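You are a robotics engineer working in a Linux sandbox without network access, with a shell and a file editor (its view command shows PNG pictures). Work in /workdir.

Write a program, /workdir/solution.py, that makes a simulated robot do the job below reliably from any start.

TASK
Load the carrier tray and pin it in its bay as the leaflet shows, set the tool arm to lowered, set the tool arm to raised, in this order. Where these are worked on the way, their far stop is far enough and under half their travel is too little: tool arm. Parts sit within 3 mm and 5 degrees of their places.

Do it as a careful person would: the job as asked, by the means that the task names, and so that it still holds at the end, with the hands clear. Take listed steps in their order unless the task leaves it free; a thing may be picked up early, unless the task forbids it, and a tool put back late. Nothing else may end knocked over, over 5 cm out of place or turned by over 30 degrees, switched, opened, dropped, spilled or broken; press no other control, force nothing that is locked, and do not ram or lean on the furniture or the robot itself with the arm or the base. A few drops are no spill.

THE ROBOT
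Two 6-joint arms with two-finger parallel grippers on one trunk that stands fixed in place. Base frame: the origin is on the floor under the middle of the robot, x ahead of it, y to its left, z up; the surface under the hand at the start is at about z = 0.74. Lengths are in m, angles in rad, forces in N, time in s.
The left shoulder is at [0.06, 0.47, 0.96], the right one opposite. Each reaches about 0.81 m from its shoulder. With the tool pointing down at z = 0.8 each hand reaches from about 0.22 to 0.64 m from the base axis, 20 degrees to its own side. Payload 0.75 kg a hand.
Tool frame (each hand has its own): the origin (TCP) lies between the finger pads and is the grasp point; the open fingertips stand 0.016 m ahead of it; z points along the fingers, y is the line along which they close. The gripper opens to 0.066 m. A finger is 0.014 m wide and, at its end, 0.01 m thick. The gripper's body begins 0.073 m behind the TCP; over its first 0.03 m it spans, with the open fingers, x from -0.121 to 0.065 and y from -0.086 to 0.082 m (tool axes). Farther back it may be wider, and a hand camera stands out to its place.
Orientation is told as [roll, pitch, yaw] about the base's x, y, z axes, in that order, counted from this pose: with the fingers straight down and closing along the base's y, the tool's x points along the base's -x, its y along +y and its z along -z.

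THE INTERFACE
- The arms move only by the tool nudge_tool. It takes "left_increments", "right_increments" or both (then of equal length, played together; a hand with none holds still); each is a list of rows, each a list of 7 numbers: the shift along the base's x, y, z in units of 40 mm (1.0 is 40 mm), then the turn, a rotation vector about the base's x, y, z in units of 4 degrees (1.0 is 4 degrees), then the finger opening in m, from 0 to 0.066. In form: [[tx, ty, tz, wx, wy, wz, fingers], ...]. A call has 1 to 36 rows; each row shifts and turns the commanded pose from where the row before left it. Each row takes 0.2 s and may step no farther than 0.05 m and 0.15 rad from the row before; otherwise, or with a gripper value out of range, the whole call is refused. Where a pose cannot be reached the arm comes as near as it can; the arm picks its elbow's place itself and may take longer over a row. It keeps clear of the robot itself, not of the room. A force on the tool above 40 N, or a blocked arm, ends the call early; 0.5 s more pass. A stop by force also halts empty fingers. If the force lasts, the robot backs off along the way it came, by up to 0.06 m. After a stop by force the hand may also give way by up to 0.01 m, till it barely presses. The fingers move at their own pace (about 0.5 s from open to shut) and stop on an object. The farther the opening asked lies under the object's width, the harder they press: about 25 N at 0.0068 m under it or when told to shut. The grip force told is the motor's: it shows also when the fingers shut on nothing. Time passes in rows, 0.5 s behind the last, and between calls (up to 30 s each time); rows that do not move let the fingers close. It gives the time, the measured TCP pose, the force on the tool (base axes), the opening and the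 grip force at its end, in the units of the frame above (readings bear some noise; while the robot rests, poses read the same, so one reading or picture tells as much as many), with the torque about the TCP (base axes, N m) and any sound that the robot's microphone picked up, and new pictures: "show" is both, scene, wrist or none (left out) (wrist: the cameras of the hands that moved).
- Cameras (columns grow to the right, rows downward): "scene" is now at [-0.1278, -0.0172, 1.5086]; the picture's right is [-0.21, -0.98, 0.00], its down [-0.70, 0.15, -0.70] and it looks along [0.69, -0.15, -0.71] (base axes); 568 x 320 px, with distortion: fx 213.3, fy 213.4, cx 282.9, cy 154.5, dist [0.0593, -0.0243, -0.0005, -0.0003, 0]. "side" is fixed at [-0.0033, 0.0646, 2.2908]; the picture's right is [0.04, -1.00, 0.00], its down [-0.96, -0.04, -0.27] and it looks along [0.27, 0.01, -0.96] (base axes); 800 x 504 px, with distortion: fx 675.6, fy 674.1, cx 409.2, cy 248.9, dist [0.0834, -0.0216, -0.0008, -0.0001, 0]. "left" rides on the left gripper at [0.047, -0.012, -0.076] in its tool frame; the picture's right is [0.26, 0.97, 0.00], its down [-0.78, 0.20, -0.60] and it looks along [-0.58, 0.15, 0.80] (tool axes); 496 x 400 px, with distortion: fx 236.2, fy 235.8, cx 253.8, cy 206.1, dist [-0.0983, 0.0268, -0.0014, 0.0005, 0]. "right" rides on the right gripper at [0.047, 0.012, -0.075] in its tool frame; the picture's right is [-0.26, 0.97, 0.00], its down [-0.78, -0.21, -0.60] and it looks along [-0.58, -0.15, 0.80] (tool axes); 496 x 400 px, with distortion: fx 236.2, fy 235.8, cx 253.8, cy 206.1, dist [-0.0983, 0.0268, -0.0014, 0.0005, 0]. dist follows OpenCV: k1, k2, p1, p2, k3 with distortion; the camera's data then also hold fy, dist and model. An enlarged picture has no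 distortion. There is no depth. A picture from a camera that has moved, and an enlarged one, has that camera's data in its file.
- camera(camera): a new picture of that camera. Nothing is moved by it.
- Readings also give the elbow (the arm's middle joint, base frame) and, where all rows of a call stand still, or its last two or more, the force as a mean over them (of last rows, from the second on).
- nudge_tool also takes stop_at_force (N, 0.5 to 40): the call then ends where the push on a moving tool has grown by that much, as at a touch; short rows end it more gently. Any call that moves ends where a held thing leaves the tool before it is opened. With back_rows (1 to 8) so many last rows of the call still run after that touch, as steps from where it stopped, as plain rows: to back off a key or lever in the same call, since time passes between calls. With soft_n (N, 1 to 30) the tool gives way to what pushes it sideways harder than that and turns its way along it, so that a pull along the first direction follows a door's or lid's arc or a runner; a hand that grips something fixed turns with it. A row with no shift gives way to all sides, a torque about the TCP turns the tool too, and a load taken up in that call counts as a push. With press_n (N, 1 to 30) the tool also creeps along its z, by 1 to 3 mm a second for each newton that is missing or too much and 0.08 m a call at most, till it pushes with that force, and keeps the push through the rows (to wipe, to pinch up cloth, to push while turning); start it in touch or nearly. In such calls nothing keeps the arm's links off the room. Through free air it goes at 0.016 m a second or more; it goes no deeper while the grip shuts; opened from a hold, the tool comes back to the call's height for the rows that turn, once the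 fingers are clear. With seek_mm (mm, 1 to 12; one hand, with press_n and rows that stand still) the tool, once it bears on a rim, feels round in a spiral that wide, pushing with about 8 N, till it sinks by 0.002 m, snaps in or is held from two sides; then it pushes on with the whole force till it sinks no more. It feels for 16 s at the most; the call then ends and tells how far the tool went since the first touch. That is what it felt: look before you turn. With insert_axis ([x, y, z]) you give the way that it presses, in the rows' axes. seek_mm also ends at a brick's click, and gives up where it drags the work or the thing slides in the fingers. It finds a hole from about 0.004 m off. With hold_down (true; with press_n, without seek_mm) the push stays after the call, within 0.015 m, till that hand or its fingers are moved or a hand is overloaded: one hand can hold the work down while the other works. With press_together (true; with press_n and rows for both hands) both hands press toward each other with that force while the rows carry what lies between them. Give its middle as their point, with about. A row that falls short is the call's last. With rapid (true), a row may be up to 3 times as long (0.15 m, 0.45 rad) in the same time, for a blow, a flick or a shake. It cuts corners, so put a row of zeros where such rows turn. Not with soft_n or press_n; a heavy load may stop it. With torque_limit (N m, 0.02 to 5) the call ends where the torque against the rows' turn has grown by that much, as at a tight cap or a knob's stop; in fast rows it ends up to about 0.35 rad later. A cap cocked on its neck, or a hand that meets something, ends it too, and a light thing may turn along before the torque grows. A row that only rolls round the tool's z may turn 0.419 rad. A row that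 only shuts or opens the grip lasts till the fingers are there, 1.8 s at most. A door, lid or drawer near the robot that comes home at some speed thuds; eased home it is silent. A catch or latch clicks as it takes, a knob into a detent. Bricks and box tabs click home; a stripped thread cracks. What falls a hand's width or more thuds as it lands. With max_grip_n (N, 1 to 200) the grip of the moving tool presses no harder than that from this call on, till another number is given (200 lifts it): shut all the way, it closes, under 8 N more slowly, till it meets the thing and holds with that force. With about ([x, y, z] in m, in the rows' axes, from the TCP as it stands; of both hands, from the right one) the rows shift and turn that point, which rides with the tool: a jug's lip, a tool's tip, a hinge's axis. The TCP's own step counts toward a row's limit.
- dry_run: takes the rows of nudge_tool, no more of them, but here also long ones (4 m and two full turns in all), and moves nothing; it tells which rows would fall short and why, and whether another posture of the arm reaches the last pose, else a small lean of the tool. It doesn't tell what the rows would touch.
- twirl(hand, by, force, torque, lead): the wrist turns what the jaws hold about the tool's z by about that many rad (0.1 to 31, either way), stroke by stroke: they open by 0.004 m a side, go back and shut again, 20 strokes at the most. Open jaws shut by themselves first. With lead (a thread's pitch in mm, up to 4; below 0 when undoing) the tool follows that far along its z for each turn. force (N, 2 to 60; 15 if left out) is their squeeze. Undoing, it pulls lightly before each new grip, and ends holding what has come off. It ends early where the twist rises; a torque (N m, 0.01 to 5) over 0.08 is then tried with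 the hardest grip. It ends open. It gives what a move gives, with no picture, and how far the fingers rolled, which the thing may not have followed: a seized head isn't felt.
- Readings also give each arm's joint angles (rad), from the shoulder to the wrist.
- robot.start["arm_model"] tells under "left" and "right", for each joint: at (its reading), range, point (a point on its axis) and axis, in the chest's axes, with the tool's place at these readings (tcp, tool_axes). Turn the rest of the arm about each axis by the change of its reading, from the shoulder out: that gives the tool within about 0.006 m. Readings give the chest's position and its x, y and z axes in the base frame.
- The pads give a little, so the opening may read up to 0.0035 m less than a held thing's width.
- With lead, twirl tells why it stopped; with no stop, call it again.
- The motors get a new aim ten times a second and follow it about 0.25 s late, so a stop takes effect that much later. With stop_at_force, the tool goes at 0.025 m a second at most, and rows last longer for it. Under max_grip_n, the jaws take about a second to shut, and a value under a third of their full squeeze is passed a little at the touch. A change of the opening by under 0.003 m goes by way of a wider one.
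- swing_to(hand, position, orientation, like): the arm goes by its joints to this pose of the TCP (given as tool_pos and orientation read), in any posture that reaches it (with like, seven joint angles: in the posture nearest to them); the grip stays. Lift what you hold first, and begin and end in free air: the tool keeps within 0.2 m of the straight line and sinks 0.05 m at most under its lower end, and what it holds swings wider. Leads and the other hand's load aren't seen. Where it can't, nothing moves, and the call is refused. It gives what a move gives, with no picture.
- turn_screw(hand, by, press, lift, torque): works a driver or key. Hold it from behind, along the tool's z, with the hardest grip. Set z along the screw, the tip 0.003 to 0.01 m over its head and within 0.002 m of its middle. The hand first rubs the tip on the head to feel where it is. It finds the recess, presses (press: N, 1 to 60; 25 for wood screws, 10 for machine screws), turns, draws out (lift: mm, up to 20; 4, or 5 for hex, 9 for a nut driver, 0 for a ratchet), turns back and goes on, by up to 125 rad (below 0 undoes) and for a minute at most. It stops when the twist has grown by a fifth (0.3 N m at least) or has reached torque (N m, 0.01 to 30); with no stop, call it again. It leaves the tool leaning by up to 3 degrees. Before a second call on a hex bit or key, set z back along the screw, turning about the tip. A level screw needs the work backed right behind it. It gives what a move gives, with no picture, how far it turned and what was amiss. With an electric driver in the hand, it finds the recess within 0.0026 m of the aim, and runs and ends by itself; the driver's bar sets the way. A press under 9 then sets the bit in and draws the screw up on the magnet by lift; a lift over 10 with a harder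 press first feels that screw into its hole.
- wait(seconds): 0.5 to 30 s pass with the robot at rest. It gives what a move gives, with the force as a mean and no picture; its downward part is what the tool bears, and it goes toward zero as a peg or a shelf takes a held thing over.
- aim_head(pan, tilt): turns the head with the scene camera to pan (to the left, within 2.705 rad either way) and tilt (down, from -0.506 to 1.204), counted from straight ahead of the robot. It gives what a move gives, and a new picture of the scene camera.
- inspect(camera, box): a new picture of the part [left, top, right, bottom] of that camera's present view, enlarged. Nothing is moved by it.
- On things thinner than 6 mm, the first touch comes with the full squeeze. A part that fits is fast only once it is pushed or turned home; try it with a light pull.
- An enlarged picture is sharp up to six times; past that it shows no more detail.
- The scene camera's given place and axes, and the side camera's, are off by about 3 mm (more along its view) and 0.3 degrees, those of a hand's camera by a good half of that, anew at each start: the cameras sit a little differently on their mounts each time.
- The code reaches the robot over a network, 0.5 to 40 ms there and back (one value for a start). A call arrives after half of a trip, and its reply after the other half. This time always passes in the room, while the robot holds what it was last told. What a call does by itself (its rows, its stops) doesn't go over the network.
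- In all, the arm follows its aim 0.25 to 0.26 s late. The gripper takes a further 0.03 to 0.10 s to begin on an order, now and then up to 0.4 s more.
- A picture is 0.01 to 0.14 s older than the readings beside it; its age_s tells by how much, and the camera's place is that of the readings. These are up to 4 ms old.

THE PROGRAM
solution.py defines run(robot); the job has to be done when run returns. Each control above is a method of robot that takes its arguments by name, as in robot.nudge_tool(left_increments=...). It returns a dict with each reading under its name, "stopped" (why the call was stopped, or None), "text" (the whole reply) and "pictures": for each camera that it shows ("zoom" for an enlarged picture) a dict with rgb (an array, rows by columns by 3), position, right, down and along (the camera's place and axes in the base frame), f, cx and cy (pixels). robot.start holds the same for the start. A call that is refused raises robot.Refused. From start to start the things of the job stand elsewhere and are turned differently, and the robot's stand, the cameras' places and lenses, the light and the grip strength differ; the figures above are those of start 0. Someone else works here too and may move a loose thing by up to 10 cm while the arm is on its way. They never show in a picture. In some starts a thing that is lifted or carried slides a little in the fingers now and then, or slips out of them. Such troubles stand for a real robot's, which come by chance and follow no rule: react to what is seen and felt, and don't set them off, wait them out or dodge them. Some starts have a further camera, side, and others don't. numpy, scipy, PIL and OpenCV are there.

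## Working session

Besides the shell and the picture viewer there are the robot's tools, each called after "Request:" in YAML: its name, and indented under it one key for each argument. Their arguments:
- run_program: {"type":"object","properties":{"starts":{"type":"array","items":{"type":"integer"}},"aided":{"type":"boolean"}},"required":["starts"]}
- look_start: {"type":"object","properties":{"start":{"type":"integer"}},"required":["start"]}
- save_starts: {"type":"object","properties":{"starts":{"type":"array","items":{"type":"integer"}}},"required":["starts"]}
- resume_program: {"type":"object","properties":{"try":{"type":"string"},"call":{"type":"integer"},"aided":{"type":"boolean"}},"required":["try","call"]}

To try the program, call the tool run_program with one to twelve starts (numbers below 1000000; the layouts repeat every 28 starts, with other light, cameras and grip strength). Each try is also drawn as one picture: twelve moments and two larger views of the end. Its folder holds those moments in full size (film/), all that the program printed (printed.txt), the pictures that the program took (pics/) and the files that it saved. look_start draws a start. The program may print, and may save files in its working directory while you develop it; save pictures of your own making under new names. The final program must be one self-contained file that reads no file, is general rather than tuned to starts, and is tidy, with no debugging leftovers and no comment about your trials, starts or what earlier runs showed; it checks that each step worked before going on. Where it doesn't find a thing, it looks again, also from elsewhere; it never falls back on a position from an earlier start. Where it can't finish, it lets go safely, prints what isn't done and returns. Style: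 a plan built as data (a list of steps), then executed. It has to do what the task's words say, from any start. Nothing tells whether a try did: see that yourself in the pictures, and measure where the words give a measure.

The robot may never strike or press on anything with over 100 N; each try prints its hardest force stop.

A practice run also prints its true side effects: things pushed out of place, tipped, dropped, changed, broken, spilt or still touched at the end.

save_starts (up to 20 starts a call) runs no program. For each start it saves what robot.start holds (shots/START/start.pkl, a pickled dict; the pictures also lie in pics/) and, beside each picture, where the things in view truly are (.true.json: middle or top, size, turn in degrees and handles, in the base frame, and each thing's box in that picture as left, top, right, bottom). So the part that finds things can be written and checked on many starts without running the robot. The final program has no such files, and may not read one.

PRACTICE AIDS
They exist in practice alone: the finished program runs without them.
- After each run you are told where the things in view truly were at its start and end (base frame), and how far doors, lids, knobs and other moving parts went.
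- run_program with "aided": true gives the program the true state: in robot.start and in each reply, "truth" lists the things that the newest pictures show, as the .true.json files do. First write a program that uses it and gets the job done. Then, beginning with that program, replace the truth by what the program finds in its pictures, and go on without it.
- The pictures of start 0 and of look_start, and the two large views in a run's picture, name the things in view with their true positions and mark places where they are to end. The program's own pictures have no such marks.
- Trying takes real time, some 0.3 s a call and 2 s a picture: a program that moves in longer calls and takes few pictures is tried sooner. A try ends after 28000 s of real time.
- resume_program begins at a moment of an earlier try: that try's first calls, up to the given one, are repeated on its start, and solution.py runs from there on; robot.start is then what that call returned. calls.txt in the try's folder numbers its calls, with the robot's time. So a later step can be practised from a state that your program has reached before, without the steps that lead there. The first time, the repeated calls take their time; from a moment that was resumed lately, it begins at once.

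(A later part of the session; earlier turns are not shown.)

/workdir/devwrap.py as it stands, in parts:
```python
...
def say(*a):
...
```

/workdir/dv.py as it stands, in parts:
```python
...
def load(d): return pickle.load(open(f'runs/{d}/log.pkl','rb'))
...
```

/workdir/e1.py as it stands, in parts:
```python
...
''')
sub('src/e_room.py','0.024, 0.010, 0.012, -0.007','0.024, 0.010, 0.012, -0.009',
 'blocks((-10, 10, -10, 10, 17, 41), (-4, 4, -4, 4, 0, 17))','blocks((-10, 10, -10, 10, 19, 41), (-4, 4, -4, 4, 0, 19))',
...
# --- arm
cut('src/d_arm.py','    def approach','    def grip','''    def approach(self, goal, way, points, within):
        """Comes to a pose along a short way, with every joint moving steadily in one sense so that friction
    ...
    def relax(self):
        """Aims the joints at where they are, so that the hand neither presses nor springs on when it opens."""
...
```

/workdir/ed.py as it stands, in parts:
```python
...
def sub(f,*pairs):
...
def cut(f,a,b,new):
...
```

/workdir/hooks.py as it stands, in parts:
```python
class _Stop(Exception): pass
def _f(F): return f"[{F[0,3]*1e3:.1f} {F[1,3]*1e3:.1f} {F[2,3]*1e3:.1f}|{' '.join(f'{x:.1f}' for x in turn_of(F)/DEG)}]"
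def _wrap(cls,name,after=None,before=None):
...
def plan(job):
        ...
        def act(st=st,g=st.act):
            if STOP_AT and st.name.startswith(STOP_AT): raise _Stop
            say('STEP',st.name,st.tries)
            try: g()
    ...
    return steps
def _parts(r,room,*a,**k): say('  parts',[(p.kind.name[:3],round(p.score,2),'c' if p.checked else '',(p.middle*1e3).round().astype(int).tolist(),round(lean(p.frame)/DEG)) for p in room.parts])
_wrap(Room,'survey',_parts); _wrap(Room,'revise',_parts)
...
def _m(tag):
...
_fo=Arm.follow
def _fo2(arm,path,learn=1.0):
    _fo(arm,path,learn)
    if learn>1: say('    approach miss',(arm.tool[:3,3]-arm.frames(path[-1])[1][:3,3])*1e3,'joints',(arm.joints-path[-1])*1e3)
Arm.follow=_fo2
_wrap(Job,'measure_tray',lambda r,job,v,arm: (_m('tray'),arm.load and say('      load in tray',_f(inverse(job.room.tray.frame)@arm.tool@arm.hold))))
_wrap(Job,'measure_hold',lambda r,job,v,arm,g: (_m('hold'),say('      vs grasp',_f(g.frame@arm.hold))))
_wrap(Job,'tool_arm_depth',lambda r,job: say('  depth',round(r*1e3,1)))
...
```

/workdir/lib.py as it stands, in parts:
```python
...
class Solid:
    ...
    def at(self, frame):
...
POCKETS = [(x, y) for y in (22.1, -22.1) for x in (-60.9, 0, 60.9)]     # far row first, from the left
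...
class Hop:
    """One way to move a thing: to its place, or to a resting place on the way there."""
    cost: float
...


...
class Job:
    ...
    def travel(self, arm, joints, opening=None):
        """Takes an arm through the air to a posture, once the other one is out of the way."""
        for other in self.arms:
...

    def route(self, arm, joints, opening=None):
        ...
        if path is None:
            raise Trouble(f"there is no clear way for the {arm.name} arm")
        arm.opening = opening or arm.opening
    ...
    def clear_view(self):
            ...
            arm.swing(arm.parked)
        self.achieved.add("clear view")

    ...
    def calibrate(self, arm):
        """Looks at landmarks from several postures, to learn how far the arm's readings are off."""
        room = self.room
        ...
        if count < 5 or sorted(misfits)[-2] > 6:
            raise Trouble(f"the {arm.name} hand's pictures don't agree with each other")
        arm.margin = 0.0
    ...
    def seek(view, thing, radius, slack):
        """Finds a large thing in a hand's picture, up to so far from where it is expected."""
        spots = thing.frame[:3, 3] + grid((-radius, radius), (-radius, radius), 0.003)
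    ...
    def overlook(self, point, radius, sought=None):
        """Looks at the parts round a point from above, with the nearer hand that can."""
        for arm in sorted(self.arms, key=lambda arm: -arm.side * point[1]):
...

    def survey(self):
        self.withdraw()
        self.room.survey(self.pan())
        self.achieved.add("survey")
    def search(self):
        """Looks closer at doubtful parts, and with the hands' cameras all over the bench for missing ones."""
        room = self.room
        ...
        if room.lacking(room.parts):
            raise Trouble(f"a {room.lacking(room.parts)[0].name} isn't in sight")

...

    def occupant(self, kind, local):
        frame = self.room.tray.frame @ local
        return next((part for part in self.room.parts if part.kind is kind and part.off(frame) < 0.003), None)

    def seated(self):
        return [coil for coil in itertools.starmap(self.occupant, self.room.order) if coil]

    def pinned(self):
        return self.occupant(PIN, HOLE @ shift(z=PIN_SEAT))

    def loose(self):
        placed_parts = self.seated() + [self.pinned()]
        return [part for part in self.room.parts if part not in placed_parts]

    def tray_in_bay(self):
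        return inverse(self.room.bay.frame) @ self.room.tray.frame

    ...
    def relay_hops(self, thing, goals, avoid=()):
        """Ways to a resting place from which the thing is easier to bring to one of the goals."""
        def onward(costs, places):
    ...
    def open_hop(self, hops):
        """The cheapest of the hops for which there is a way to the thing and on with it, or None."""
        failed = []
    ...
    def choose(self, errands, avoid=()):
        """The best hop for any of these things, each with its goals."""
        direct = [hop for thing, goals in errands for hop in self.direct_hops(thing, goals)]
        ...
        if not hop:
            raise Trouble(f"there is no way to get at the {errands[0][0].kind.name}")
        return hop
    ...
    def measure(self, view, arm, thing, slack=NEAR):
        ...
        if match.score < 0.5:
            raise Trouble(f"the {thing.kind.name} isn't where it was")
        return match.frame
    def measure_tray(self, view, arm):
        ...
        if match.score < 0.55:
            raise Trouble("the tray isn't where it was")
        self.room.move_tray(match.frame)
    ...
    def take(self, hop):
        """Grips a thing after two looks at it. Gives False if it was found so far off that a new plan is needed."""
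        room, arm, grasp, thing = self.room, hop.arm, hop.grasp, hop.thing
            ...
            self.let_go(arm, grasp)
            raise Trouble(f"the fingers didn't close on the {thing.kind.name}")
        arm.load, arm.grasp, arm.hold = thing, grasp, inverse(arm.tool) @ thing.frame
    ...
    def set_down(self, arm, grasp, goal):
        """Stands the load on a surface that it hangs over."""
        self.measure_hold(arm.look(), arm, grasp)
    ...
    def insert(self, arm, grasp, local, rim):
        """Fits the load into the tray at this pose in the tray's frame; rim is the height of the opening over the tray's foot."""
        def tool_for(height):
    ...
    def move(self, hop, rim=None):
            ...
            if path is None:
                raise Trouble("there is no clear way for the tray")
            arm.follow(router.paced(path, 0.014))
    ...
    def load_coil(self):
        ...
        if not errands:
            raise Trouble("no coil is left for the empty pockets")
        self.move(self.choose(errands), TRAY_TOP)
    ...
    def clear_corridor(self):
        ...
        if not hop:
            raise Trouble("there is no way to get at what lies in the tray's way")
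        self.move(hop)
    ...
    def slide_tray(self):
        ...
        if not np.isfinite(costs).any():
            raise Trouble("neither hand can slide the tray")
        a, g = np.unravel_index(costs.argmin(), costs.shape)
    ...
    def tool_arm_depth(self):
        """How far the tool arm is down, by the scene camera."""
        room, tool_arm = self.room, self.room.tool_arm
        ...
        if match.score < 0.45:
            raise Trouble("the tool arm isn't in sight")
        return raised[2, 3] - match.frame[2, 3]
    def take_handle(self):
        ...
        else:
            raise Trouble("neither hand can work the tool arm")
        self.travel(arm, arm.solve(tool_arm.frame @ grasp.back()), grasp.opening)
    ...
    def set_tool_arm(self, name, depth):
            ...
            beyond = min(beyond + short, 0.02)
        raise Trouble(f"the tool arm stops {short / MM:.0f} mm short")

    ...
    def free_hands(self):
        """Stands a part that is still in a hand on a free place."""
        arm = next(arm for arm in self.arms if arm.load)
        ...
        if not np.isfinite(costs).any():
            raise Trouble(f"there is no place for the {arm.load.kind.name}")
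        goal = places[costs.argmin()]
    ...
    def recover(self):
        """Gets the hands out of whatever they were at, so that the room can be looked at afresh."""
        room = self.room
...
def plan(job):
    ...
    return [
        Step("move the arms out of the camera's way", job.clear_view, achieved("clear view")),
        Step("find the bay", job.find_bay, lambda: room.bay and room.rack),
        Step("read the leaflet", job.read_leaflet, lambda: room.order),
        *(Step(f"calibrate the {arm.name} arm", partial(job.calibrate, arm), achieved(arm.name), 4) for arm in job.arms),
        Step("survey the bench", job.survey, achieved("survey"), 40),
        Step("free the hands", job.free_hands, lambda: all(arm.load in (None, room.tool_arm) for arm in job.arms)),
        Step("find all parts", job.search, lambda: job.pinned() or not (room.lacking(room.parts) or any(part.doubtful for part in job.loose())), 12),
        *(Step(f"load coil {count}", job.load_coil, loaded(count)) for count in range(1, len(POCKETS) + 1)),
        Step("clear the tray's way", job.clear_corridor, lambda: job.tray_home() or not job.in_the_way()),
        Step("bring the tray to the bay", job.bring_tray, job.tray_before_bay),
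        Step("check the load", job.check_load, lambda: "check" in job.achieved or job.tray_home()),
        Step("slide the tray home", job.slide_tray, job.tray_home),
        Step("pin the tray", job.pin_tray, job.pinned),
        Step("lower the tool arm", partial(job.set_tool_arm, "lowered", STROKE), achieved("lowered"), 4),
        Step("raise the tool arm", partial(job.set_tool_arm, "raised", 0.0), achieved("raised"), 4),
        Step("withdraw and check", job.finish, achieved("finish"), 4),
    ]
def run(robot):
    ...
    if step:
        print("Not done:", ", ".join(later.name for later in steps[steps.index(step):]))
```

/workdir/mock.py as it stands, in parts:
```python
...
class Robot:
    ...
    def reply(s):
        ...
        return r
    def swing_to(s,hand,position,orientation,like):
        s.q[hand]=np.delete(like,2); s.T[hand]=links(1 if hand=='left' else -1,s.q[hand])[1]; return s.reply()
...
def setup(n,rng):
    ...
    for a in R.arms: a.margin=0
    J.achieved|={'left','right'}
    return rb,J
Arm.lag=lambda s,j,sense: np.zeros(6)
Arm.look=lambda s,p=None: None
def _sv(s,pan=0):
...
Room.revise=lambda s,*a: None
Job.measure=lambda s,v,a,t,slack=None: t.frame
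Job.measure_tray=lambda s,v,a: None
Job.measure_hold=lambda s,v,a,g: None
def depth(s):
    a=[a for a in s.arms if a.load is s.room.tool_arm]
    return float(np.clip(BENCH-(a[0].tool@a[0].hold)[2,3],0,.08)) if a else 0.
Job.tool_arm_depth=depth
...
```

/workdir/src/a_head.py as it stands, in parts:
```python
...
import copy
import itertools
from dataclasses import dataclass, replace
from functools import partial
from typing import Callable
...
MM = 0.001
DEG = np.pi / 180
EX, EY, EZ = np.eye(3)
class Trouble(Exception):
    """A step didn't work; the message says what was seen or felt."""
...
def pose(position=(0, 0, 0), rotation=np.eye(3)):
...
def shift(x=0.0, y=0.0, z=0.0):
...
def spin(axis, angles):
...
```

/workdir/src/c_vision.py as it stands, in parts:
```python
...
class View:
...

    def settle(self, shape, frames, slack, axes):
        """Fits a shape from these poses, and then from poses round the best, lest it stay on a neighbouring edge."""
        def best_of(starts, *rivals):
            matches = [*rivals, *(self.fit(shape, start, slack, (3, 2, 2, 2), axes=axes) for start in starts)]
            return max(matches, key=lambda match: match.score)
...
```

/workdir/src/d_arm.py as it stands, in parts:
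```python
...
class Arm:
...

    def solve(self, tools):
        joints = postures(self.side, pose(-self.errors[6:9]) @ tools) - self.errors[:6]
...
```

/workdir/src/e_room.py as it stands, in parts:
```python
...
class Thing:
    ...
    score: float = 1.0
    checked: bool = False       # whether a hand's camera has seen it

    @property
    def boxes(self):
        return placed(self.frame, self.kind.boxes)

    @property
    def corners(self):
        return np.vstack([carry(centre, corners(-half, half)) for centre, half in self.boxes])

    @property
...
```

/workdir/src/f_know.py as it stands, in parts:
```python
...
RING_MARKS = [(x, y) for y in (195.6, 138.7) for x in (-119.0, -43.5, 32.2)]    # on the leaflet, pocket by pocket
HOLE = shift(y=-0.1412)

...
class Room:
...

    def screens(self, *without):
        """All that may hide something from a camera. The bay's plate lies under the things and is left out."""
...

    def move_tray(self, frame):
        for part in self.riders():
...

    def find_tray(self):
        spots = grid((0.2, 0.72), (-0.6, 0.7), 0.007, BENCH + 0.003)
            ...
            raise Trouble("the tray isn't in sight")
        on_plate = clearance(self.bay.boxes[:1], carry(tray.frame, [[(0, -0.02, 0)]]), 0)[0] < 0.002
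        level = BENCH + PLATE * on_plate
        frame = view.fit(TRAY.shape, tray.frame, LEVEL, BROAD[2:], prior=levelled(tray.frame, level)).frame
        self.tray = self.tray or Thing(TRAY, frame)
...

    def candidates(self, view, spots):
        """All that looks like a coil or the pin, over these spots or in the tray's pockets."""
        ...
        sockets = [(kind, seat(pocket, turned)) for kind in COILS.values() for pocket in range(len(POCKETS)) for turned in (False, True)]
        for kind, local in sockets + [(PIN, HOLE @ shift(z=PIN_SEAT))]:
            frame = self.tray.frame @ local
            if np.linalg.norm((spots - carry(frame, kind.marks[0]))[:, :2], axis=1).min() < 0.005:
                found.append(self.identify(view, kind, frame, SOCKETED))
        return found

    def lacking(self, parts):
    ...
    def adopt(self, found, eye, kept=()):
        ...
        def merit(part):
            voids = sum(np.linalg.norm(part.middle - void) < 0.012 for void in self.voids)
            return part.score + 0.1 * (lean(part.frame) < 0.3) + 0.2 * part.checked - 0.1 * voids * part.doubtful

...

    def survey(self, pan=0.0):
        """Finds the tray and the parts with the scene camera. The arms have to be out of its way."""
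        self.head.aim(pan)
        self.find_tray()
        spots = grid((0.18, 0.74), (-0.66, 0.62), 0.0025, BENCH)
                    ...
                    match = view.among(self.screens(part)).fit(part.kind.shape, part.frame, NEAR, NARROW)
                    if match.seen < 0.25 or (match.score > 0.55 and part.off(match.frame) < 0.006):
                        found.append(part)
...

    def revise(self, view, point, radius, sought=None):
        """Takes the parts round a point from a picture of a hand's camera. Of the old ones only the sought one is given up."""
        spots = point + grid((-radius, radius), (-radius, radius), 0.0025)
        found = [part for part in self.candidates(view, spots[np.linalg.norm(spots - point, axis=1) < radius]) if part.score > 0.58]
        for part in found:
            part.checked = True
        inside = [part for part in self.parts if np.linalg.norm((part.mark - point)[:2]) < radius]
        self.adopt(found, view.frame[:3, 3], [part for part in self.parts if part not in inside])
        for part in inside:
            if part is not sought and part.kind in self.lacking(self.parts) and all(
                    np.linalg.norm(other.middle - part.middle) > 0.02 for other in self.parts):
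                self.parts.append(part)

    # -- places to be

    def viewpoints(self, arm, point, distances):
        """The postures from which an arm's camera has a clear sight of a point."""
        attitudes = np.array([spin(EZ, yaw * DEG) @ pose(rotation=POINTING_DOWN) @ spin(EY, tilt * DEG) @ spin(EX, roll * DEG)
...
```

```bash
cd /workdir; sed -i "s#'src/#'#g" e1.py; python3 e1.py; cat > e2.py <<'EOF'
from ed import *
sub('d_arm.py','''    def solve(self, tools):''','''    @property
    def grip_axes(self):
        """Three directions as columns: level across the line along which the fingers close, along it, and upward."""
        closing = self.tool[:3, 1]
        across = unit(np.cross(closing, EZ))
        return np.c_[across, closing, np.cross(across, closing)]

    def solve(self, tools):''')
sub('c_vision.py','def settle(self, shape, frames, slack, axes):','def settle(self, shape, frames, slack, axes, prior=None):',
 '(3, 2, 2, 2), axes=axes)','(3, 2, 2, 2), prior, axes)')
sub('a_head.py','import itertools\n','import itertools\nfrom collections import Counter\n')
sub('f_know.py','''    def move_tray(self, frame):''','''    def occupant(self, kind, local):
        frame = self.tray.frame @ local
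        return next((part for part in self.parts if part.kind is kind and part.off(frame) < 0.003), None)

    def seated(self):
        """The coils that sit as the leaflet shows."""
        return [coil for coil in itertools.starmap(self.occupant, self.order) if coil]

    def pinned(self):
        return self.occupant(PIN, PINNED)

    def loose(self):
        in_place = self.seated() + [self.pinned()]
        return [part for part in self.parts if part not in in_place]

    def move_tray(self, frame):''',
'HOLE = shift(y=-0.1412)','PINNED = shift(y=-0.1412, z=PIN_SEAT)      # the pin\'s pose in the tray\'s frame',
'''        on_plate = clearance(self.bay.boxes[:1], carry(tray.frame, [[(0, -0.02, 0)]]), 0)[0] < 0.002
        level = BENCH + PLATE * on_plate
''','''        level = self.tray_level(tray.frame)
''',
'''    def find_tray(self):''','''    def tray_level(self, frame):
        """The height at which the tray rests in this place."""
        plate, half = self.bay.boxes[0]
        return BENCH + PLATE * (np.abs(carry(inverse(plate) @ frame, (0, -0.01, 0)))[:2] < half[:2]).all()

    def find_tray(self):''',
'''        for kind, local in sockets + [(PIN, HOLE @ shift(z=PIN_SEAT))]:
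            frame = self.tray.frame @ local
            if np.linalg.norm((spots - carry(frame, kind.marks[0]))[:, :2], axis=1).min() < 0.005:
                found.append(self.identify(view, kind, frame, SOCKETED))
        return found
''','''        for kind, local in sockets + [(PIN, PINNED)]:
            if np.linalg.norm((spots - carry(self.tray.frame @ local, kind.marks[0]))[:, :2], axis=1).min() < 0.005:
                found.append(self.socketed(view, kind, local))
        return found
''',
'''    def candidates(self, view, spots):''','''    def socketed(self, view, kind, local):
        """Fits a part at this pose in the tray's frame. If it is found there, the socket tells its pose better than the picture."""
        frame = self.tray.frame @ local
        part = self.identify(view, kind, frame, SOCKETED)
        if (np.abs(carry(inverse(frame) @ part.frame, kind.shape.middle) - kind.shape.middle) < (0.003, 0.003, 0.004)).all():
            part.frame, part.snug = frame, True
        return part

    def candidates(self, view, spots):''',
'+ 0.2 * part.checked - 0.1','+ 0.1 * part.snug + 0.2 * part.checked - 0.1',
'''    def survey(self, pan=0.0):
        """Finds the tray and the parts with the scene camera. The arms have to be out of its way."""
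        self.head.aim(pan)
''','''    def survey(self):
        """Finds the tray and the parts with the scene camera. The arms have to be out of its way."""
''',
'(match.score > 0.55 and part.off(match.frame) < 0.006)','(match.score > 0.55 - 0.15 * part.snug and part.off(match.frame) < 0.007)',
)
cut('f_know.py','    def revise','    # -- places to be','''    def revise(self, view, point, radius, sought=None):
        """Takes the parts round a point from a picture of a hand's camera. Of the old ones only the sought one is given up."""
        spots = point + grid((-radius, radius), (-radius, radius), 0.0025)
        found = [part for part in self.candidates(view, spots[np.linalg.norm(spots - point, axis=1) < radius]) if part.score > 0.58]
        inside = [part for part in self.parts if part is sought or (np.linalg.norm((part.mark - point)[:2]) < radius and not part.snug)]
        for part in inside:
            again = self.identify(view.among(self.screens(part)), part.kind, part.frame, STANDING if part.upright else LYING)
            found += [again] if again.score > (0.48 if part.checked or part.score > 0.7 else 0.58) else []
        for part in found:
            part.checked = True
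        self.adopt(found, view.frame[:3, 3], [part for part in self.parts if part not in inside])
        for part in inside:
            replaced = any(np.linalg.norm(other.middle - part.middle) < 0.02 for other in self.parts)
            if part is not sought and part.kind in self.lacking(self.parts) and not replaced:
                self.parts.append(part)

''')
sub('e_room.py','''    checked: bool = False       # whether a hand's camera has seen it
''','''    checked: bool = False       # whether a hand's camera has seen it
    snug: bool = False          # whether it sits in one of the tray's sockets
''','''    @property
    def doubtful(self):
        return not self.checked and (self.score < 0.72 or lean(self.frame) > 0.3)
''','''    @property
    def upright(self):
        return lean(self.frame) < 0.3

    @property
    def doubtful(self):
        return not self.checked and (self.score < 0.72 or not self.upright)
''')
sub('f_know.py','0.1 * (lean(part.frame) < 0.3)','0.1 * part.upright')
EOF
python3 e2.py
cat > src/g_job.py <<'EOF'


# ---------------------------------------------------------------- the job

LIFT, HOVER = 0.02, 0.045           # how far a thing is raised when taken, and from how high it is put in its place
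TRAY_HEIGHTS = (0.026, 0.052)       # of the tray's foot over the bench while it is carried
ENTRY = shift(y=-0.135, z=PLATE)    # the tray on the plate before the guides, in the bay's frame
HOME = shift(z=PLATE)
CORRIDOR = blocks((-135, 135, -330, 60, 0, 60))
STROKE = 0.08                       # of the tool arm
GRIP_TOLERANCE = 0.0045             # between a thing's width and the fingers' gap
IN_HAND = (0.001, 0.0007, 0.002, 0.012, 0.015, 0.012)       # slack of a held thing, in the grip's axes
ASKEW_IN_HAND = (0.003, 0.001, 0.003, 0.03, 0.1, 0.03)
UPRIGHT = (0.004, 0.004, 0.0025, 0.012, 0.012, 0.08)
ON_BENCH = (0.005, 0.005, 0.002, 0.008, 0.008, 0.04)
MOST_ACTS = 150


@dataclass
class Hop:
    """One way to move a thing: to its place, or to a resting place on the way there."""
    cost: float
    thing: Thing
    arm: Arm
    grasp: Grasp
    goal: np.ndarray
    final: bool


class Job:
    def __init__(self, robot):
        self.room = Room(robot)
        self.arms = self.room.arms
        self.achieved = set()       # steps that leave no trace in the room's state
        self.blame = Counter()      # for each arm and grasp, a charge for having failed

    # -- moving an arm

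    def router(self, arm, opening, load=None, hold=None):
        extra, riders = [], self.room.riders() if load is self.room.tray else []
        for thing in [load] + riders if load else []:
            extra.append(carried(thing.kind.balls, hold @ inverse(load.frame) @ thing.frame))
        return Router(arm, self.room.boxes(load, *riders), opening, np.vstack(extra) if extra else ())

    def travel(self, arm, joints, opening=None):
        """Takes an arm through the air to a posture, once the other one is out of the way."""
        self.withdraw(arm)
        self.route(arm, joints, opening)

    def route(self, arm, joints, opening=None):
        router = self.router(arm, max(arm.gap, opening or 0), arm.load, arm.hold)
        path = router.by_joints(arm.joints, joints)
        if path is None:
            raise Trouble(f"there is no clear way for the {arm.name} arm")
        arm.opening = opening or arm.opening
        arm.follow(router.paced(path, 0.035 if arm.load else 0.05))

    def withdraw(self, but=None):
        for arm in self.arms:
            if arm is not but and np.abs(arm.joints - arm.parked).max() > 0.15:
                self.route(arm, arm.parked)

    # -- getting to know the room

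    def clear_view(self):
        for arm in self.arms:
            arm.swing(arm.parked)
        self.achieved.add("clear view")

    def gaze(self, look):
        """Looks with the head turned ahead, and to either side if that doesn't do."""
        self.withdraw()
        for pan in (0.0, 0.3, -0.3):
            self.room.head.aim(pan)
            try:
                return look()
            except Trouble:
                if pan < 0:
                    raise

    def calibrate(self, arm):
        """Looks at landmarks from several postures, to learn how far the arm's readings are off."""
        room = self.room
        room.sightings = [each for each in room.sightings if each.eye is not arm]
        view = self.gaze(room.find_tray)
        near = min((room.tray, room.rack), key=lambda thing: np.linalg.norm(thing.middle - SHOULDER * (1, arm.side, 1)))
        if near is room.tray:
            near = replace(near)        # the tray may be moved later; its sightings stay with this place
            room.note(room.head, room.head.told, near, view.fit(TRAY.shape, near.frame, FREE, NARROW))
        visited, count = [arm.parked], 0
        for thing in (near, near, near, room.bay, near, near, room.bay, near, near, near):
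            options = room.viewpoints(arm, thing.middle, (0.24, 0.3))
            if count == 7 or not len(options):
                continue
            novelty = np.linalg.norm((options[:, None] - np.array(visited)) * (1.5, 1, 1, 1, 1, 0.5), axis=2).min(1)
            visited.append(options[np.argmax(novelty - strain(options) if count else -strain(options))])
            self.travel(arm, visited[-1], WIDE)
            view = arm.look().among(room.screens(thing, room.tray if thing.kind is TRAY else thing))
            match = self.seek(view, thing, 0.07 if count < 2 else 0.03, FREE)
            if match.score > 0.55 and match.seen > 0.4:
                room.note(arm, arm.joints, thing, match)
                room.adjust()
                count += 1
                arm.margin = 0.04 / 2 ** count
        misfits = [np.linalg.norm(each.misfit(arm.errors, each.thing.frame)) for each in room.sightings if each.eye is arm]
        if count < 5 or sorted(misfits)[-2] > 6:
            raise Trouble(f"the {arm.name} hand's pictures don't agree with each other")
        arm.margin = 0.0
        self.achieved.add(arm.name)

    @staticmethod
    def seek(view, thing, radius, slack):
        """Finds a large thing in a hand's picture, up to so far from where it is expected."""
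        spots = thing.frame[:3, 3] + grid((-radius, radius), (-radius, radius), 0.003)
        attitudes = spin(EZ, heading(thing.frame) + np.arange(-9, 10, 3) * DEG)
        frames = [thing.frame] + view.search(thing.kind.sketch, attitudes, spots, 2.5, 4, 0.01)
        return max((view.fit(thing.kind.shape, frame, slack, BROAD) for frame in frames), key=lambda match: match.score * match.seen ** 0.3)

    def overlook(self, point, radius, sought=None):
        """Looks at the parts round a point from above, with the nearer hand that can."""
        for arm in sorted(self.arms, key=lambda arm: -arm.side * point[1]):
            options = self.room.viewpoints(arm, point, (0.22, 0.27))
            if len(options) and not arm.load:
                steepness = -arm.camera(options, arm.errors)[:, 2, 2]
                self.travel(arm, options[np.argmax(steepness - strain(options))], WIDE)
                return self.room.revise(arm.look(point + corners((-radius - 0.03,) * 3, (radius + 0.03,) * 3)), point, radius, sought)

    def survey(self):
        self.gaze(self.room.survey)
        self.achieved.add("survey")

    def all_found(self):
        room = self.room
        return room.pinned() or not (room.lacking(room.parts) or any(part.doubtful for part in room.parts))

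    def search(self):
        """Looks closer at doubtful parts, and with the hands' cameras all over the bench for missing ones."""
        room = self.room
        for part in [part for part in room.parts if part.doubtful]:
            self.overlook(part.middle, 0.06, part)
            if not room.sighted(part):
                room.voids.append(part.middle)
            room.parts = [other for other in room.parts if other is not part]
        for x, y in itertools.product((0, 0.2, -0.2, 0.4, -0.4), (0.02, -0.19)):
            if room.lacking(room.parts):
                self.overlook(carry(room.bay.frame, (x, y, 0.02)), 0.15)
        if room.lacking(room.parts):
            raise Trouble(f"a {room.lacking(room.parts)[0].name} isn't in sight")

    # -- where the tray is

    def tray_in_bay(self):
        return inverse(self.room.bay.frame) @ self.room.tray.frame

    def tray_before_bay(self):
        local = self.tray_in_bay()
        return abs(local[0, 3]) < 0.012 and -0.15 < local[1, 3] < 0.008 and abs(heading(local)) < 8 * DEG

    def tray_home(self):
        room = self.room
        return room.pinned() or room.tray.off(levelled(room.bay.frame, room.tray.frame[2, 3])) < 0.004

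    def in_the_way(self):
        corridor = placed(self.room.bay.frame, CORRIDOR)
        return [part for part in self.room.loose() if clearance(corridor, part.corners[None], 0)[0] < 0.001]

    # -- planning how to move a thing

    def hops(self, costs, thing, grasps, goals, final):
        return [Hop(costs[a, k, g] + self.blame[self.arms[a], grasps[g]], thing, self.arms[a], grasps[g], goals[k], final)
                for a, k, g in np.argwhere(np.isfinite(costs))]

    def direct_hops(self, thing, goals):
        grasps, boxes = [grasp for grasp in thing.kind.grasps if grasp.fine], self.room.obstacles(thing)
        costs = efforts(self.arms, [thing.frame], grasps, LIFT, boxes) + efforts(self.arms, goals, grasps, HOVER, boxes)
        return self.hops(costs, thing, grasps, goals, True)

    def relay_hops(self, thing, goals, avoid=()):
        """Ways to a resting place from which the thing is easier to bring to one of the goals."""
        def onward(costs, places):
            fine = costs + [0 if grasp.fine else np.inf for grasp in grasps]
            far = np.linalg.norm(places[:, :3, 3] - goals[0][:3, 3], axis=1)
            raising = costs + [0 if lean(grasp.frame) > 120 * DEG else np.inf for grasp in grasps]
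            return np.min([(fine + give).min((0, 2)), 10 + 20 * far + fine.min((0, 2)), 12 + 20 * far + raising.min((0, 2))], axis=0)

        grasps, places, boxes = thing.kind.grasps, self.room.free_places(thing, avoid), self.room.obstacles(thing)
        take = efforts(self.arms, [thing.frame], grasps, LIFT, boxes)
        if not len(places) or not np.isfinite(take).any():
            return []
        useful = sorted({*np.argsort(take[:, 0], 1)[:, :14].ravel(), *(k for k, grasp in enumerate(grasps) if grasp.fine or abs(lean(grasp.frame) / DEG - 130) < 6)})
        grasps, take = [grasps[k] for k in useful], take[..., useful]
        give = efforts(self.arms, goals, grasps, HOVER, boxes).min(1, keepdims=True)
        rough = efforts(self.arms, places, grasps, LIFT)
        places = places[np.argsort((take + rough).min((0, 2)) + onward(rough, places))[:60]]
        rest = efforts(self.arms, places, grasps, LIFT, boxes)
        moved = np.linalg.norm(places[:, :3, 3] - thing.frame[:3, 3], axis=1)
        return self.hops(take + rest + (3 + onward(rest, places) + moved)[:, None], thing, grasps, places, False)

    @staticmethod
    def tray_way(router, start, goal, hold):
        """The lowest level way for the tray, or None."""
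        ways = (router.level(start, levelled(goal, BENCH + height), hold) for height in TRAY_HEIGHTS)
        return next((way for way in ways if way is not None), None)

    def open_hop(self, hops):
        """The cheapest of the hops for which there is a way to the thing and on with it, or None."""
        failed = []
        for hop in sorted(hops, key=lambda hop: hop.cost):
            arm, grasp, thing, hold = hop.arm, hop.grasp, hop.thing, inverse(hop.grasp.frame)
            if len(failed) > 10 or failed.count((arm, grasp, thing)) > 1:
                continue
            loaded = self.router(arm, grasp.width, thing, hold)
            if thing is self.room.tray:
                way = self.tray_way(loaded, thing.frame, hop.goal, hold)
            else:
                ends = np.array([shift(z=LIFT) @ thing.frame, shift(z=HOVER if hop.final else LIFT) @ hop.goal])
                way = loaded.by_joints(*arm.solve(ends @ grasp.frame))
            if way is not None and self.router(arm, grasp.opening).by_joints(arm.joints, arm.solve(thing.frame @ grasp.back())) is not None:
                return hop
            failed.append((arm, grasp, thing))
        return None

    def choose(self, errands, avoid=()):
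        """The best hop for any of these things, each with its goals."""
        direct = [hop for thing, goals in errands for hop in self.direct_hops(thing, goals)]
        hop = self.open_hop([hop for hop in direct if hop.cost < 4.5])
        for thing, goals in errands:
            hop = hop or self.open_hop([hop for hop in direct if hop.thing is thing] + self.relay_hops(thing, goals, avoid))
        if not hop:
            raise Trouble(f"there is no way to get at the {errands[0][0].kind.name}")
        return hop

    # -- measuring with a hand's camera

    def measure(self, view, arm, thing, slack, prior=None):
        view, prior = view.among(self.room.screens(thing)), thing.frame if prior is None else prior
        rough = view.fit(thing.kind.shape, thing.frame, slack, BROAD, prior, arm.grip_axes).frame
        match = view.settle(thing.kind.shape, [thing.frame, rough], slack, arm.grip_axes, prior)
        if match.score < 0.45:
            raise Trouble(f"the {thing.kind.name} isn't where it was")
        return match.frame

    def measure_part(self, arm, part):
        view = arm.look(part.middle + 1.3 * (part.corners - part.middle))
        if part.upright and not part.snug:
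            part.frame = self.measure(view, arm, part, UPRIGHT, levelled(part.frame, self.room.on_surface(part.frame[None, :3, 3])[0, 2]))
        else:
            part.frame = self.measure(view, arm, part, NEAR)

    def measure_tray(self, view, arm):
        room, tray = self.room, self.room.tray
        held = [solid.at(arm.tool @ arm.hold) for solid in arm.load.kind.shape.solids] if arm.load else []
        match = view.among(held + room.screens(tray)).fit(TRAY.shape, tray.frame, ON_BENCH, BROAD, levelled(tray.frame, room.tray_level(tray.frame)))
        if match.score < 0.55:
            raise Trouble("the tray isn't where it was")
        room.move_tray(match.frame)

    def measure_hold(self, view, arm):
        """Finds how the load sits in the fingers, in which it may have sunk or tipped. What can't be seen is taken to have stayed."""
        kind, frame, axes = arm.load.kind, arm.tool @ arm.hold, arm.grip_axes
        if abs(arm.gap - arm.grasp.width) > GRIP_TOLERANCE:
            raise Trouble(f"the {kind.name} is no longer held as it was")
        view = view.among(self.room.screens(arm.load))
        fits = [(view.fit(kind.shape, shift(z=-sunk) @ frame, IN_HAND, (4, 3, 2, 2), axes=axes), 14 * sunk) for sunk in (0, 0.003, 0.006)]
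        fits += [(view.fit(kind.shape, pose(aside * axes[:, 0]) @ frame, IN_HAND, (3, 2, 2), frame, axes), 0.02) for aside in (-MM, MM)]
        match = max(fits, key=lambda fit: fit[0].score - fit[1])[0]
        if match.score < 0.55:
            slips = [shift(z=-sunk) @ arm.tool @ shift(z=0.01) @ spin(EY, angle * DEG) @ shift(z=-0.01) @ arm.hold
                     for sunk in (0, 0.005, 0.01) for angle in both_ways(0, 4, 8, 13, 19)]
            other = view.settle(kind.shape, slips, ASKEW_IN_HAND, axes)
            match = other if other.score > max(0.62, match.score + 0.15) else match
        if match.score > 0.5 and match.seen > 0.25:
            arm.hold = inverse(arm.tool) @ match.frame
        elif match.score < 0.3 and match.seen > 0.5:
            raise Trouble(f"the {kind.name} can't be made out in the fingers")

    # -- taking and leaving

    @staticmethod
    def close_in(arm, start, goal):
        arm.go(start, goal, pace=0.005)
        arm.approach(goal, 0.005 * unit((goal - start)[:3, 3]), [(0, 0, 0.01)], 0.0014)

    def clasp(self, arm, grasp, thing):
        arm.grip(0.0, 0.0)
        arm.grasp = grasp
        if abs(arm.gap - grasp.width) > GRIP_TOLERANCE:
            self.let_go(arm)
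            raise Trouble(f"the fingers didn't close on the {thing.kind.name}")
        arm.load, arm.hold = thing, inverse(arm.tool) @ thing.frame

    def take(self, hop):
        """Grips a thing after two looks at it. Gives False if it was found so far off that a new plan is needed."""
        room, arm, grasp, thing = self.room, hop.arm, hop.grasp, hop.thing
        self.travel(arm, arm.solve(thing.frame @ grasp.back()), grasp.opening)
        view, expected = arm.look(), thing.frame
        if thing is room.tray:
            self.measure_tray(view, arm)
        else:
            room.revise(view, thing.mark, 0.03, thing)
            thing = room.sighted(thing)
            if not thing:
                room.voids.append(hop.thing.middle)
                raise Trouble(f"the {hop.thing.kind.name} isn't where it was")
        if thing.off(expected) > 0.02 or not np.isfinite(efforts([arm], [thing.frame], [grasp], 0.0, room.obstacles(thing))).all():
            return False
        if thing.kind is PIN:       # it looks the same from all sides, so its heading is kept
            thing.frame = thing.frame @ spin(EZ, heading(inverse(thing.frame) @ expected))
        arm.go(thing.frame @ grasp.back(), thing.frame @ grasp.back(0.5))
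        if thing is room.tray:
            self.measure_tray(arm.look(), arm)
        else:
            self.measure_part(arm, thing)
        self.close_in(arm, thing.frame @ grasp.back(0.5), thing.frame @ grasp.frame)
        self.clasp(arm, grasp, thing)
        room.parts, thing.snug = [part for part in room.parts if part is not thing], False
        return True

    def let_go(self, arm, frame=None):
        """Opens the fingers and backs off. The load is left at this pose, or else where it hangs."""
        thing, grasp = arm.load, arm.grasp
        if thing and frame is None:
            frame = arm.tool @ arm.hold
        arm.relax()
        arm.load = None
        if thing is self.room.tray:
            self.room.move_tray(frame)
        elif thing and thing is not self.room.tool_arm:
            thing.frame = frame
            self.room.parts.append(thing)
        arm.grip(grasp.opening, grasp.opening)
        arm.go(arm.tool @ inverse(grasp.frame) @ grasp.back(), pace=0.007)

    def set_down(self, arm, goal):
        """Stands the load on a surface that it hangs over."""
        self.measure_hold(arm.look(), arm)
        self.close_in(arm, *(shift(z=height) @ goal @ inverse(arm.hold) for height in (0.013, 0.006)))
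        arm.go(shift(z=goal[2, 3] - 0.0025 - (arm.tool @ arm.hold)[2, 3]) @ arm.tool, pace=0.002, learn=False)
        self.let_go(arm, pose((*(arm.tool @ arm.hold)[:2, 3], goal[2, 3]), goal[:3, :3]))

    def insert(self, arm, local, rim):
        """Fits the load into the tray at this pose in the tray's frame; rim is the height of the opening over the tray's foot."""
        def tool_for(height):
            return tray.frame @ shift(z=height - local[2, 3]) @ local @ inverse(arm.hold)

        def look(points=None):
            view = arm.look(points)
            self.measure_hold(view, arm)
            self.measure_tray(view, arm)

        def height():
            return (inverse(tray.frame) @ arm.tool @ arm.hold)[2, 3]

        def lower(goal):
            arm.go(shift(z=goal - height()) @ arm.tool, pace=0.002, learn=False)

        room, part, tray = self.room, arm.load, self.room.tray
        surroundings = carry(local, corners((-0.04, -0.025, 0.01), (0.04, 0.025, 0.065)))
        self.travel(arm, arm.solve(tool_for(local[2, 3] + HOVER)))
        look()
        for _ in range(3):
            arm.go(tool_for(rim + 0.013), tool_for(rim + 0.008), pace=0.006)
            for gap in (0.005, 0.0045):
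                look(carry(tray.frame, surroundings))
                arm.approach(tool_for(rim + gap), -0.005 * EZ, carry(arm.hold, part.kind.marks[1:]), 0.0009)
            lower(rim - 0.006)
            if height() < rim - 0.003:
                break
            lower(rim + 0.01)
        else:
            raise Trouble(f"the {part.kind.name} doesn't go in")
        lower(local[2, 3] - 0.002)
        self.let_go(arm, tray.frame @ local)
        view, part.checked = arm.look(carry(tray.frame, surroundings)), False
        self.measure_tray(view, arm)
        seen = room.socketed(view.among(room.screens(part)), part.kind, local)
        if not seen.snug or seen.score < 0.45:
            raise Trouble(f"the {part.kind.name} doesn't sit right")
        part.frame, part.checked, part.snug = seen.frame, True, True

    def carry_tray(self, arm, goal):
        arm.go(levelled(arm.load.frame, BENCH + TRAY_HEIGHTS[0]) @ inverse(arm.hold), pace=0.004, learn=False)
        self.measure_hold(arm.look(), arm)
        router = self.router(arm, arm.gap, arm.load, arm.hold)
        path = self.tray_way(router, arm.tool @ arm.hold, goal, arm.hold)
        if path is None:
            raise Trouble("there is no clear way for the tray")
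        arm.go(arm.frames(path[0])[1], pace=0.004, learn=False)
        arm.follow(router.paced(path, 0.014))
        self.set_down(arm, goal)

    def move(self, hop, rim=None):
        """Carries out a hop. Until it has worked, grasps like its own are charged for it."""
        room, arm = self.room, hop.arm
        local, blame = inverse(room.tray.frame) @ hop.goal, self.blame.copy()
        self.blame.update({(arm, grasp): 1 for grasp in hop.thing.kind.grasps if apart(grasp.frame, hop.grasp.frame)[1] < 10 * DEG})
        if not self.take(hop):
            return
        self.achieved.discard("check")
        if arm.load is room.tray:
            self.carry_tray(arm, hop.goal)
        else:
            arm.go(shift(z=LIFT) @ arm.tool, pace=0.005)
            self.measure_hold(arm.look(), arm)
            if hop.final:
                self.insert(arm, local, rim)
            else:
                self.travel(arm, arm.solve(shift(z=LIFT) @ hop.goal @ inverse(arm.hold)))
                self.set_down(arm, hop.goal)
        self.blame = blame

    # -- the steps

    def load_coil(self):
        room = self.room
        errands = []
        for coil in room.loose():
            others = [box for part in room.parts if part is not coil for box in part.boxes]
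            goals = [room.tray.frame @ local for kind, local in room.order if kind is coil.kind]
            goals = [goal for goal in goals if clearance(others, carry(goal, [[(x, 0, 0.022) for x in (-0.02, 0, 0.02)]]), 0)[0] > 0.008]
            if goals:
                errands.append((coil, goals))
        if not errands:
            raise Trouble("no coil is left for the empty pockets")
        self.move(self.choose(errands), TRAY_TOP)

    @staticmethod
    def pin_goals(tray_frame):
        return list(tray_frame @ PINNED @ spin(EZ, np.arange(0, 360, 15) * DEG))

    def clear_corridor(self):
        room = self.room
        avoid = placed(room.bay.frame, blocks((-170, 170, -400, 100, 0, 60), (-600, 0, -400, 100, 0, 60)))
        hop = self.open_hop(self.relay_hops(self.in_the_way()[0], self.pin_goals(room.bay.frame @ HOME), avoid))
        if not hop:
            raise Trouble("there is no way to get at what lies in the tray's way")
        self.move(hop)

    def bring_tray(self):
        self.move(self.choose([(self.room.tray, [self.room.bay.frame @ ENTRY])]))

    def slide_tray(self):
        room, tray, home = self.room, self.room.tray, self.room.bay.frame @ HOME
        grasps = list(sliding_grasps())
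        costs = efforts(self.arms, [tray.frame, home], grasps, 0.0, room.obstacles(tray)).sum(1, keepdims=True)
        hop = min(self.hops(costs, tray, grasps, [home], True), key=lambda hop: hop.cost, default=None)
        if not hop:
            raise Trouble("neither hand can slide the tray")
        if not self.take(hop):
            return
        arm, height = hop.arm, hop.arm.tool[2, 3]
        for depth in (max(self.tray_in_bay()[1, 3], -0.135), -0.07, -0.012, 0.006):
            view = arm.look()
            self.measure_hold(view, arm)
            room.move_tray(arm.tool @ arm.hold)
            match = view.among(room.screens(room.bay)).fit(BAY.shape, room.bay.frame, (0.001,) * 3 + (0.005,) * 3, BROAD[2:])
            goal = (match.frame if match.score > 0.5 else room.bay.frame) @ HOME @ shift(y=depth) @ inverse(arm.hold)
            if depth > self.tray_in_bay()[1, 3] - 0.002:
                arm.go(pose((*goal[:2, 3], height), goal[:3, :3]), pace=0.005, learn=False)
        self.let_go(arm)
        self.achieved.discard("survey")

    def pin_tray(self):
        pin = next(part for part in self.room.parts if part.kind is PIN)
        self.move(self.choose([(pin, self.pin_goals(self.room.tray.frame))]), TONGUE)

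    def tool_arm_depth(self):
        """How far the tool arm is down, by the scene camera."""
        room, tool_arm = self.room, self.room.tool_arm
        raised, lowered = room.bay.frame, room.bay.frame @ shift(z=-STROKE)
        view = room.head.look(np.vstack([Thing(HEAD, frame).corners for frame in (raised, lowered)]))
        view = view.among(room.screens(tool_arm))
        match = max((view.fit(HEAD.shape, between(raised, lowered, share), (0.001, 0.001, 0.01, 0.003, 0.003, 0.003), BROAD[1:])
                     for share in np.linspace(0, 1, 9)), key=lambda match: match.score)
        if match.score < 0.45:
            raise Trouble("the tool arm isn't in sight")
        depth = raised[2, 3] - match.frame[2, 3]
        tool_arm.frame = raised @ shift(z=-depth)
        return depth

    def take_handle(self):
        room, tool_arm = self.room, self.room.tool_arm
        self.tool_arm_depth()
        stations = [room.bay.frame @ shift(z=z) for z in (0.008, -STROKE / 2, -STROKE - 0.008)]
        costs = efforts(self.arms, stations, HEAD.grasps, 0.0, room.boxes(tool_arm)).sum(1, keepdims=True)
        for hop in sorted(self.hops(costs, tool_arm, HEAD.grasps, [tool_arm.frame], True), key=lambda hop: hop.cost):
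            arm, grasp = hop.arm, hop.grasp
            if clearance(tool_arm.boxes[1:], *arm.balls(arm.solve(tool_arm.frame @ grasp.frame), grasp.opening)) > 0.008:
                break
        else:
            raise Trouble("neither hand can work the tool arm")
        self.blame[arm, grasp] += 2
        self.travel(arm, arm.solve(tool_arm.frame @ grasp.back()), grasp.opening)
        frame = self.measure(arm.look(), arm, tool_arm, (0.004,) * 3 + (0.01,) * 3)
        self.close_in(arm, frame @ grasp.back(), frame @ grasp.frame)
        self.clasp(arm, grasp, tool_arm)
        return arm

    def set_tool_arm(self, name, depth):
        room = self.room
        arm = next((arm for arm in self.arms if arm.load is room.tool_arm), None) or self.take_handle()
        sense, beyond = (1 if depth else -1), 0.003
        for _ in range(4):
            arm.go(room.bay.frame @ shift(z=-depth - sense * beyond) @ inverse(arm.hold), pace=0.006, learn=False)
            short = sense * (depth - self.tool_arm_depth())
            if short < 0.003:
                return self.achieved.add(name)
            beyond = min(beyond + short, 0.02)
        raise Trouble(f"the tool arm stops {short / MM:.0f} mm short")

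    def finish(self):
        for arm in self.arms:
            if arm.load is self.room.tool_arm:
                self.let_go(arm)
        self.survey()
        if self.tool_arm_depth() > 0.005:
            self.achieved.discard("raised")
        if len(self.room.seated()) < len(POCKETS):
            raise Trouble("not all coils are seen in their pockets")
        self.achieved.add("finish")

    def check_load(self):
        self.survey()
        self.achieved.add("check")

    def free_hands(self):
        """Stands a part that is still in a hand on a free place."""
        for arm in self.arms:
            if arm.load:
                arm.load.frame, grasp = arm.tool @ arm.hold, replace(arm.grasp, frame=inverse(arm.hold))
                places = self.room.free_places(arm.load, ())
                costs = efforts([arm], places, [grasp], LIFT, self.room.boxes())[0, :, 0]
                if not np.isfinite(costs).any():
                    raise Trouble(f"there is no place for the {arm.load.kind.name}")
                self.travel(arm, arm.solve(shift(z=LIFT) @ places[costs.argmin()] @ grasp.frame))
                self.set_down(arm, places[costs.argmin()])

    def recover(self):
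        """Gets the hands out of whatever they were at, so that the room can be looked at afresh."""
        room = self.room
        self.achieved -= {"survey", "finish"}
        for arm in [arm for arm in self.arms if arm.load]:
            arm.read(arm.robot.wait(seconds=0.5))
            frame = arm.tool @ arm.hold
            if arm.load is room.tray and arm.gap > 0.0025:
                level = room.on_surface(carry(frame, corners((-0.098, -0.16, 0), (0.098, 0.046, 0))))[:, 2].max()
                arm.go(shift(z=min(level, BENCH + PLATE) - frame[2, 3]) @ arm.tool, pace=0.003, learn=False)
            if arm.gap <= 0.0025:
                arm.load = None
            if arm.load in (room.tray, room.tool_arm):
                self.let_go(arm)
            elif frame[2, 3] < BENCH + 0.04:
                arm.go(shift(z=LIFT) @ arm.tool, pace=0.005, learn=False)

    def give_up(self):
        self.free_hands()
        self.withdraw()


@dataclass
class Step:
    name: str
    act: Callable
    done: Callable
    patience: int = 6       # how often it may fail


def plan(job):
    room = job.room

    def achieved(name):
        return lambda: name in job.achieved

    def loaded(count):
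        return lambda: len(room.seated()) >= count or job.tray_home()

    return [
        Step("move the arms out of the camera's way", job.clear_view, achieved("clear view")),
        Step("find the bay", partial(job.gaze, room.find_fixtures), lambda: room.bay and room.rack, 2),
        Step("read the leaflet", partial(job.gaze, room.read_leaflet), lambda: room.order, 2),
        *(Step(f"calibrate the {arm.name} arm", partial(job.calibrate, arm), achieved(arm.name), 4) for arm in job.arms),
        Step("survey the bench", job.survey, achieved("survey")),
        Step("free the hands", job.free_hands, lambda: all(arm.load in (None, room.tool_arm) for arm in job.arms)),
        Step("find all parts", job.search, job.all_found, 3),
        *(Step(f"load coil {count}", job.load_coil, loaded(count)) for count in range(1, len(POCKETS) + 1)),
        Step("clear the tray's way", job.clear_corridor, lambda: job.tray_home() or not job.in_the_way()),
        Step("bring the tray to the bay", job.bring_tray, job.tray_before_bay),
        Step("check the load", job.check_load, lambda: "check" in job.achieved or job.tray_home()),
        Step("slide the tray home", job.slide_tray, job.tray_home),
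        Step("pin the tray", job.pin_tray, room.pinned),
        Step("lower the tool arm", partial(job.set_tool_arm, "lowered", STROKE), achieved("lowered"), 4),
        Step("raise the tool arm", partial(job.set_tool_arm, "raised", 0.0), achieved("raised"), 4),
        Step("withdraw and check", job.finish, achieved("finish"), 2),
    ]


def run(robot):
    def attempt(name, act):
        try:
            act()
        except (Trouble, robot.Refused) as trouble:
            print(f"{name}: {trouble}")
            return False
        return True

    job = Job(robot)
    steps = plan(job)
    for _ in range(MOST_ACTS):
        step = next((step for step in steps if not step.done()), None)
        if step is None:
            return
        if not step.patience:
            break
        if not attempt(step.name, step.act):
            step.patience -= 1
            attempt("get clear", job.recover)
    attempt("let go", job.give_up)
    print("Not done:", ", ".join(later.name for later in steps[steps.index(step):]))
EOF
cat > e3.py <<'EOF'
from ed import *
sub('f_know.py','''    def screens(self, *without):''','''    def obstacles(self, thing):
        """All that an arm has to keep clear of while it moves a thing."""
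        return self.boxes(thing, *(self.riders() if thing is self.tray else ()))

    def screens(self, *without):''','''    # -- places to be''','''    def sighted(self, part):
        """What a hand's camera has found of this part's kind near its place, or None."""
        finds = [other for other in self.parts
                 if other.kind is part.kind and other.checked and np.linalg.norm(other.middle - part.middle) < 0.05]
        return min(finds, key=lambda other: other.off(part.frame), default=None)

    # -- places to be''')
EOF
python3 e3.py
python3 - <<'EOF'
import re
s=open('/workdir/hooks.py').read()
s=s.replace("st.name,st.tries","st.name,st.patience").replace("'c' if p.checked else ''","'c'*p.checked+'s'*p.snug")
s=s.replace("""def _fo2(arm,path,learn=1.0):
    _fo(arm,path,learn)
    if learn>1: say(""","""def _fo2(arm,path,learn=True):
    _fo(arm,path,learn)
    if _sys._getframe(1).f_code.co_name=='approach': say(""")
s=s.replace("""_wrap(Job,'measure_hold',lambda r,job,v,arm,g: (_m('hold'),say('      vs grasp',_f(g.frame@arm.hold))))""",
"""_mh=Job.measure_hold
def _mh2(job,v,arm):
    h=arm.hold; _mh(job,v,arm); m=v.among(job.room.screens(arm.load)).fit(arm.load.kind.shape,arm.tool@arm.hold,(1e-5,)*6,(2,))
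    say('    hold',round(m.score,2),round(m.seen,2),'moved',_f(inverse(h)@arm.hold),'vs grasp',_f(arm.grasp.frame@arm.hold))
Job.measure_hold=_mh2
_wrap(Room,'socketed',lambda r,room,v,k,l: _sys._getframe(2).f_code.co_name=='insert' and (_m('socket'),say('    snug',r.snug,round(r.score,2))))""")
open('/workdir/hooks.py','w').write(s)
s=open('/workdir/mock.py').read()
s=s.replace("Job.measure=lambda s,v,a,t,slack=None: t.frame","Job.measure=lambda s,v,a,t,*k: t.frame\nRoom.socketed=lambda s,v,k,l: Thing(k,s.tray.frame@l,.9,True,True)\nHead.aim=lambda s,p: None")
s=s.replace("Job.measure_hold=lambda s,v,a,g: None","Job.measure_hold=lambda s,v,a: None").replace("Arm.look=lambda s,p=None: None","class NoView:\n    def among(s,x): return s\n    def fit(s,sh,f,*a): return Match(f,1,1,None)\nArm.look=lambda s,p=None: NoView()")
s=s.replace("    def swing_to(","    def wait(s,seconds): return s.reply()\n    def swing_to(")
s=s.replace("    return float(np.clip(BENCH-(a[0].tool@a[0].hold)[2,3],0,.08)) if a else 0.","    d=float(np.clip(BENCH-(a[0].tool@a[0].hold)[2,3],0,.08)) if a else 0.\n    s.room.tool_arm.frame=s.room.bay.frame@shift(z=-d); return d")
s=s.replace("J.achieved|={'left','right'}","J.achieved|={'left','right'}")
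open('/workdir/mock.py','w').write(s)
EOF
./mk.sh; export OMP_NUM_THREADS=1; (timeout 400 python3 mock.py "[0,5,13]" &  timeout 400 python3 mock.py "[1,7,17]"; wait)
```

```text
0 44s calls 201 rows 2214 gap 1 blaL0/15 bluL0/0 redL1/15 redR>9/55 redL2/0 blaR>7/45 blaL2/0 bluR>6/0 bluL2/15 pinR>4/30 traL0/0 traR1/10 pinR2/30 handler 90 
1 53s calls 231 rows 2573 gap 1 redL1/30 bluR>4/15 bluL0/15 blaR>4/15 blaL0/15 bluR>4/15 bluL0/15 redR>8/65 redL2/15 blaR>8/30 blaL2/15 pinR>4/30 traL1/10 traR0/0 pinR2/30 handler 90 
5 51s calls 205 rows 2323 gap 1 bluL0/15 redL3/30 redR>4/0 redL0/15 bluR>5/15 bluL2/15 blaR>4/30 blaL0/15 blaR>7/55 blaL2/15 traL0/0 traR1/10 pinL2/30 handler 90 
7 62s calls 239 rows 2633 gap 1 redL>6/65 redL0/15 blaR>4/15 blaL0/15 blaR>33/100 redR>4/15 redL0/15 bluR>6/45 bluL0/15 bluR>7/15 bluL2/15 blaL>10/45 blaL2/15 traL0/0 traR1/10 pinL2/30 handler 90 
13 36s calls 183 rows 1990 gap 1 blaL0/15 blaL0/15 bluL2/30 redR>12/40 redL2/15 bluR>5/30 bluL0/15 redR>5/15 redL2/15 traL0/0 traL1/10 pinL2/30 handler 75 
17 51s calls 225 rows 2470 gap 1 redR>4/15 redL0/15 bluR>5/55 bluL0/15 bluR>10/55 bluL0/15 blaR>5/55 blaL0/15 redR>6/0 redL2/15 blaL>6/30 blaL2/15 traL0/0 traR0/0 pinL2/30 handler 90 
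```

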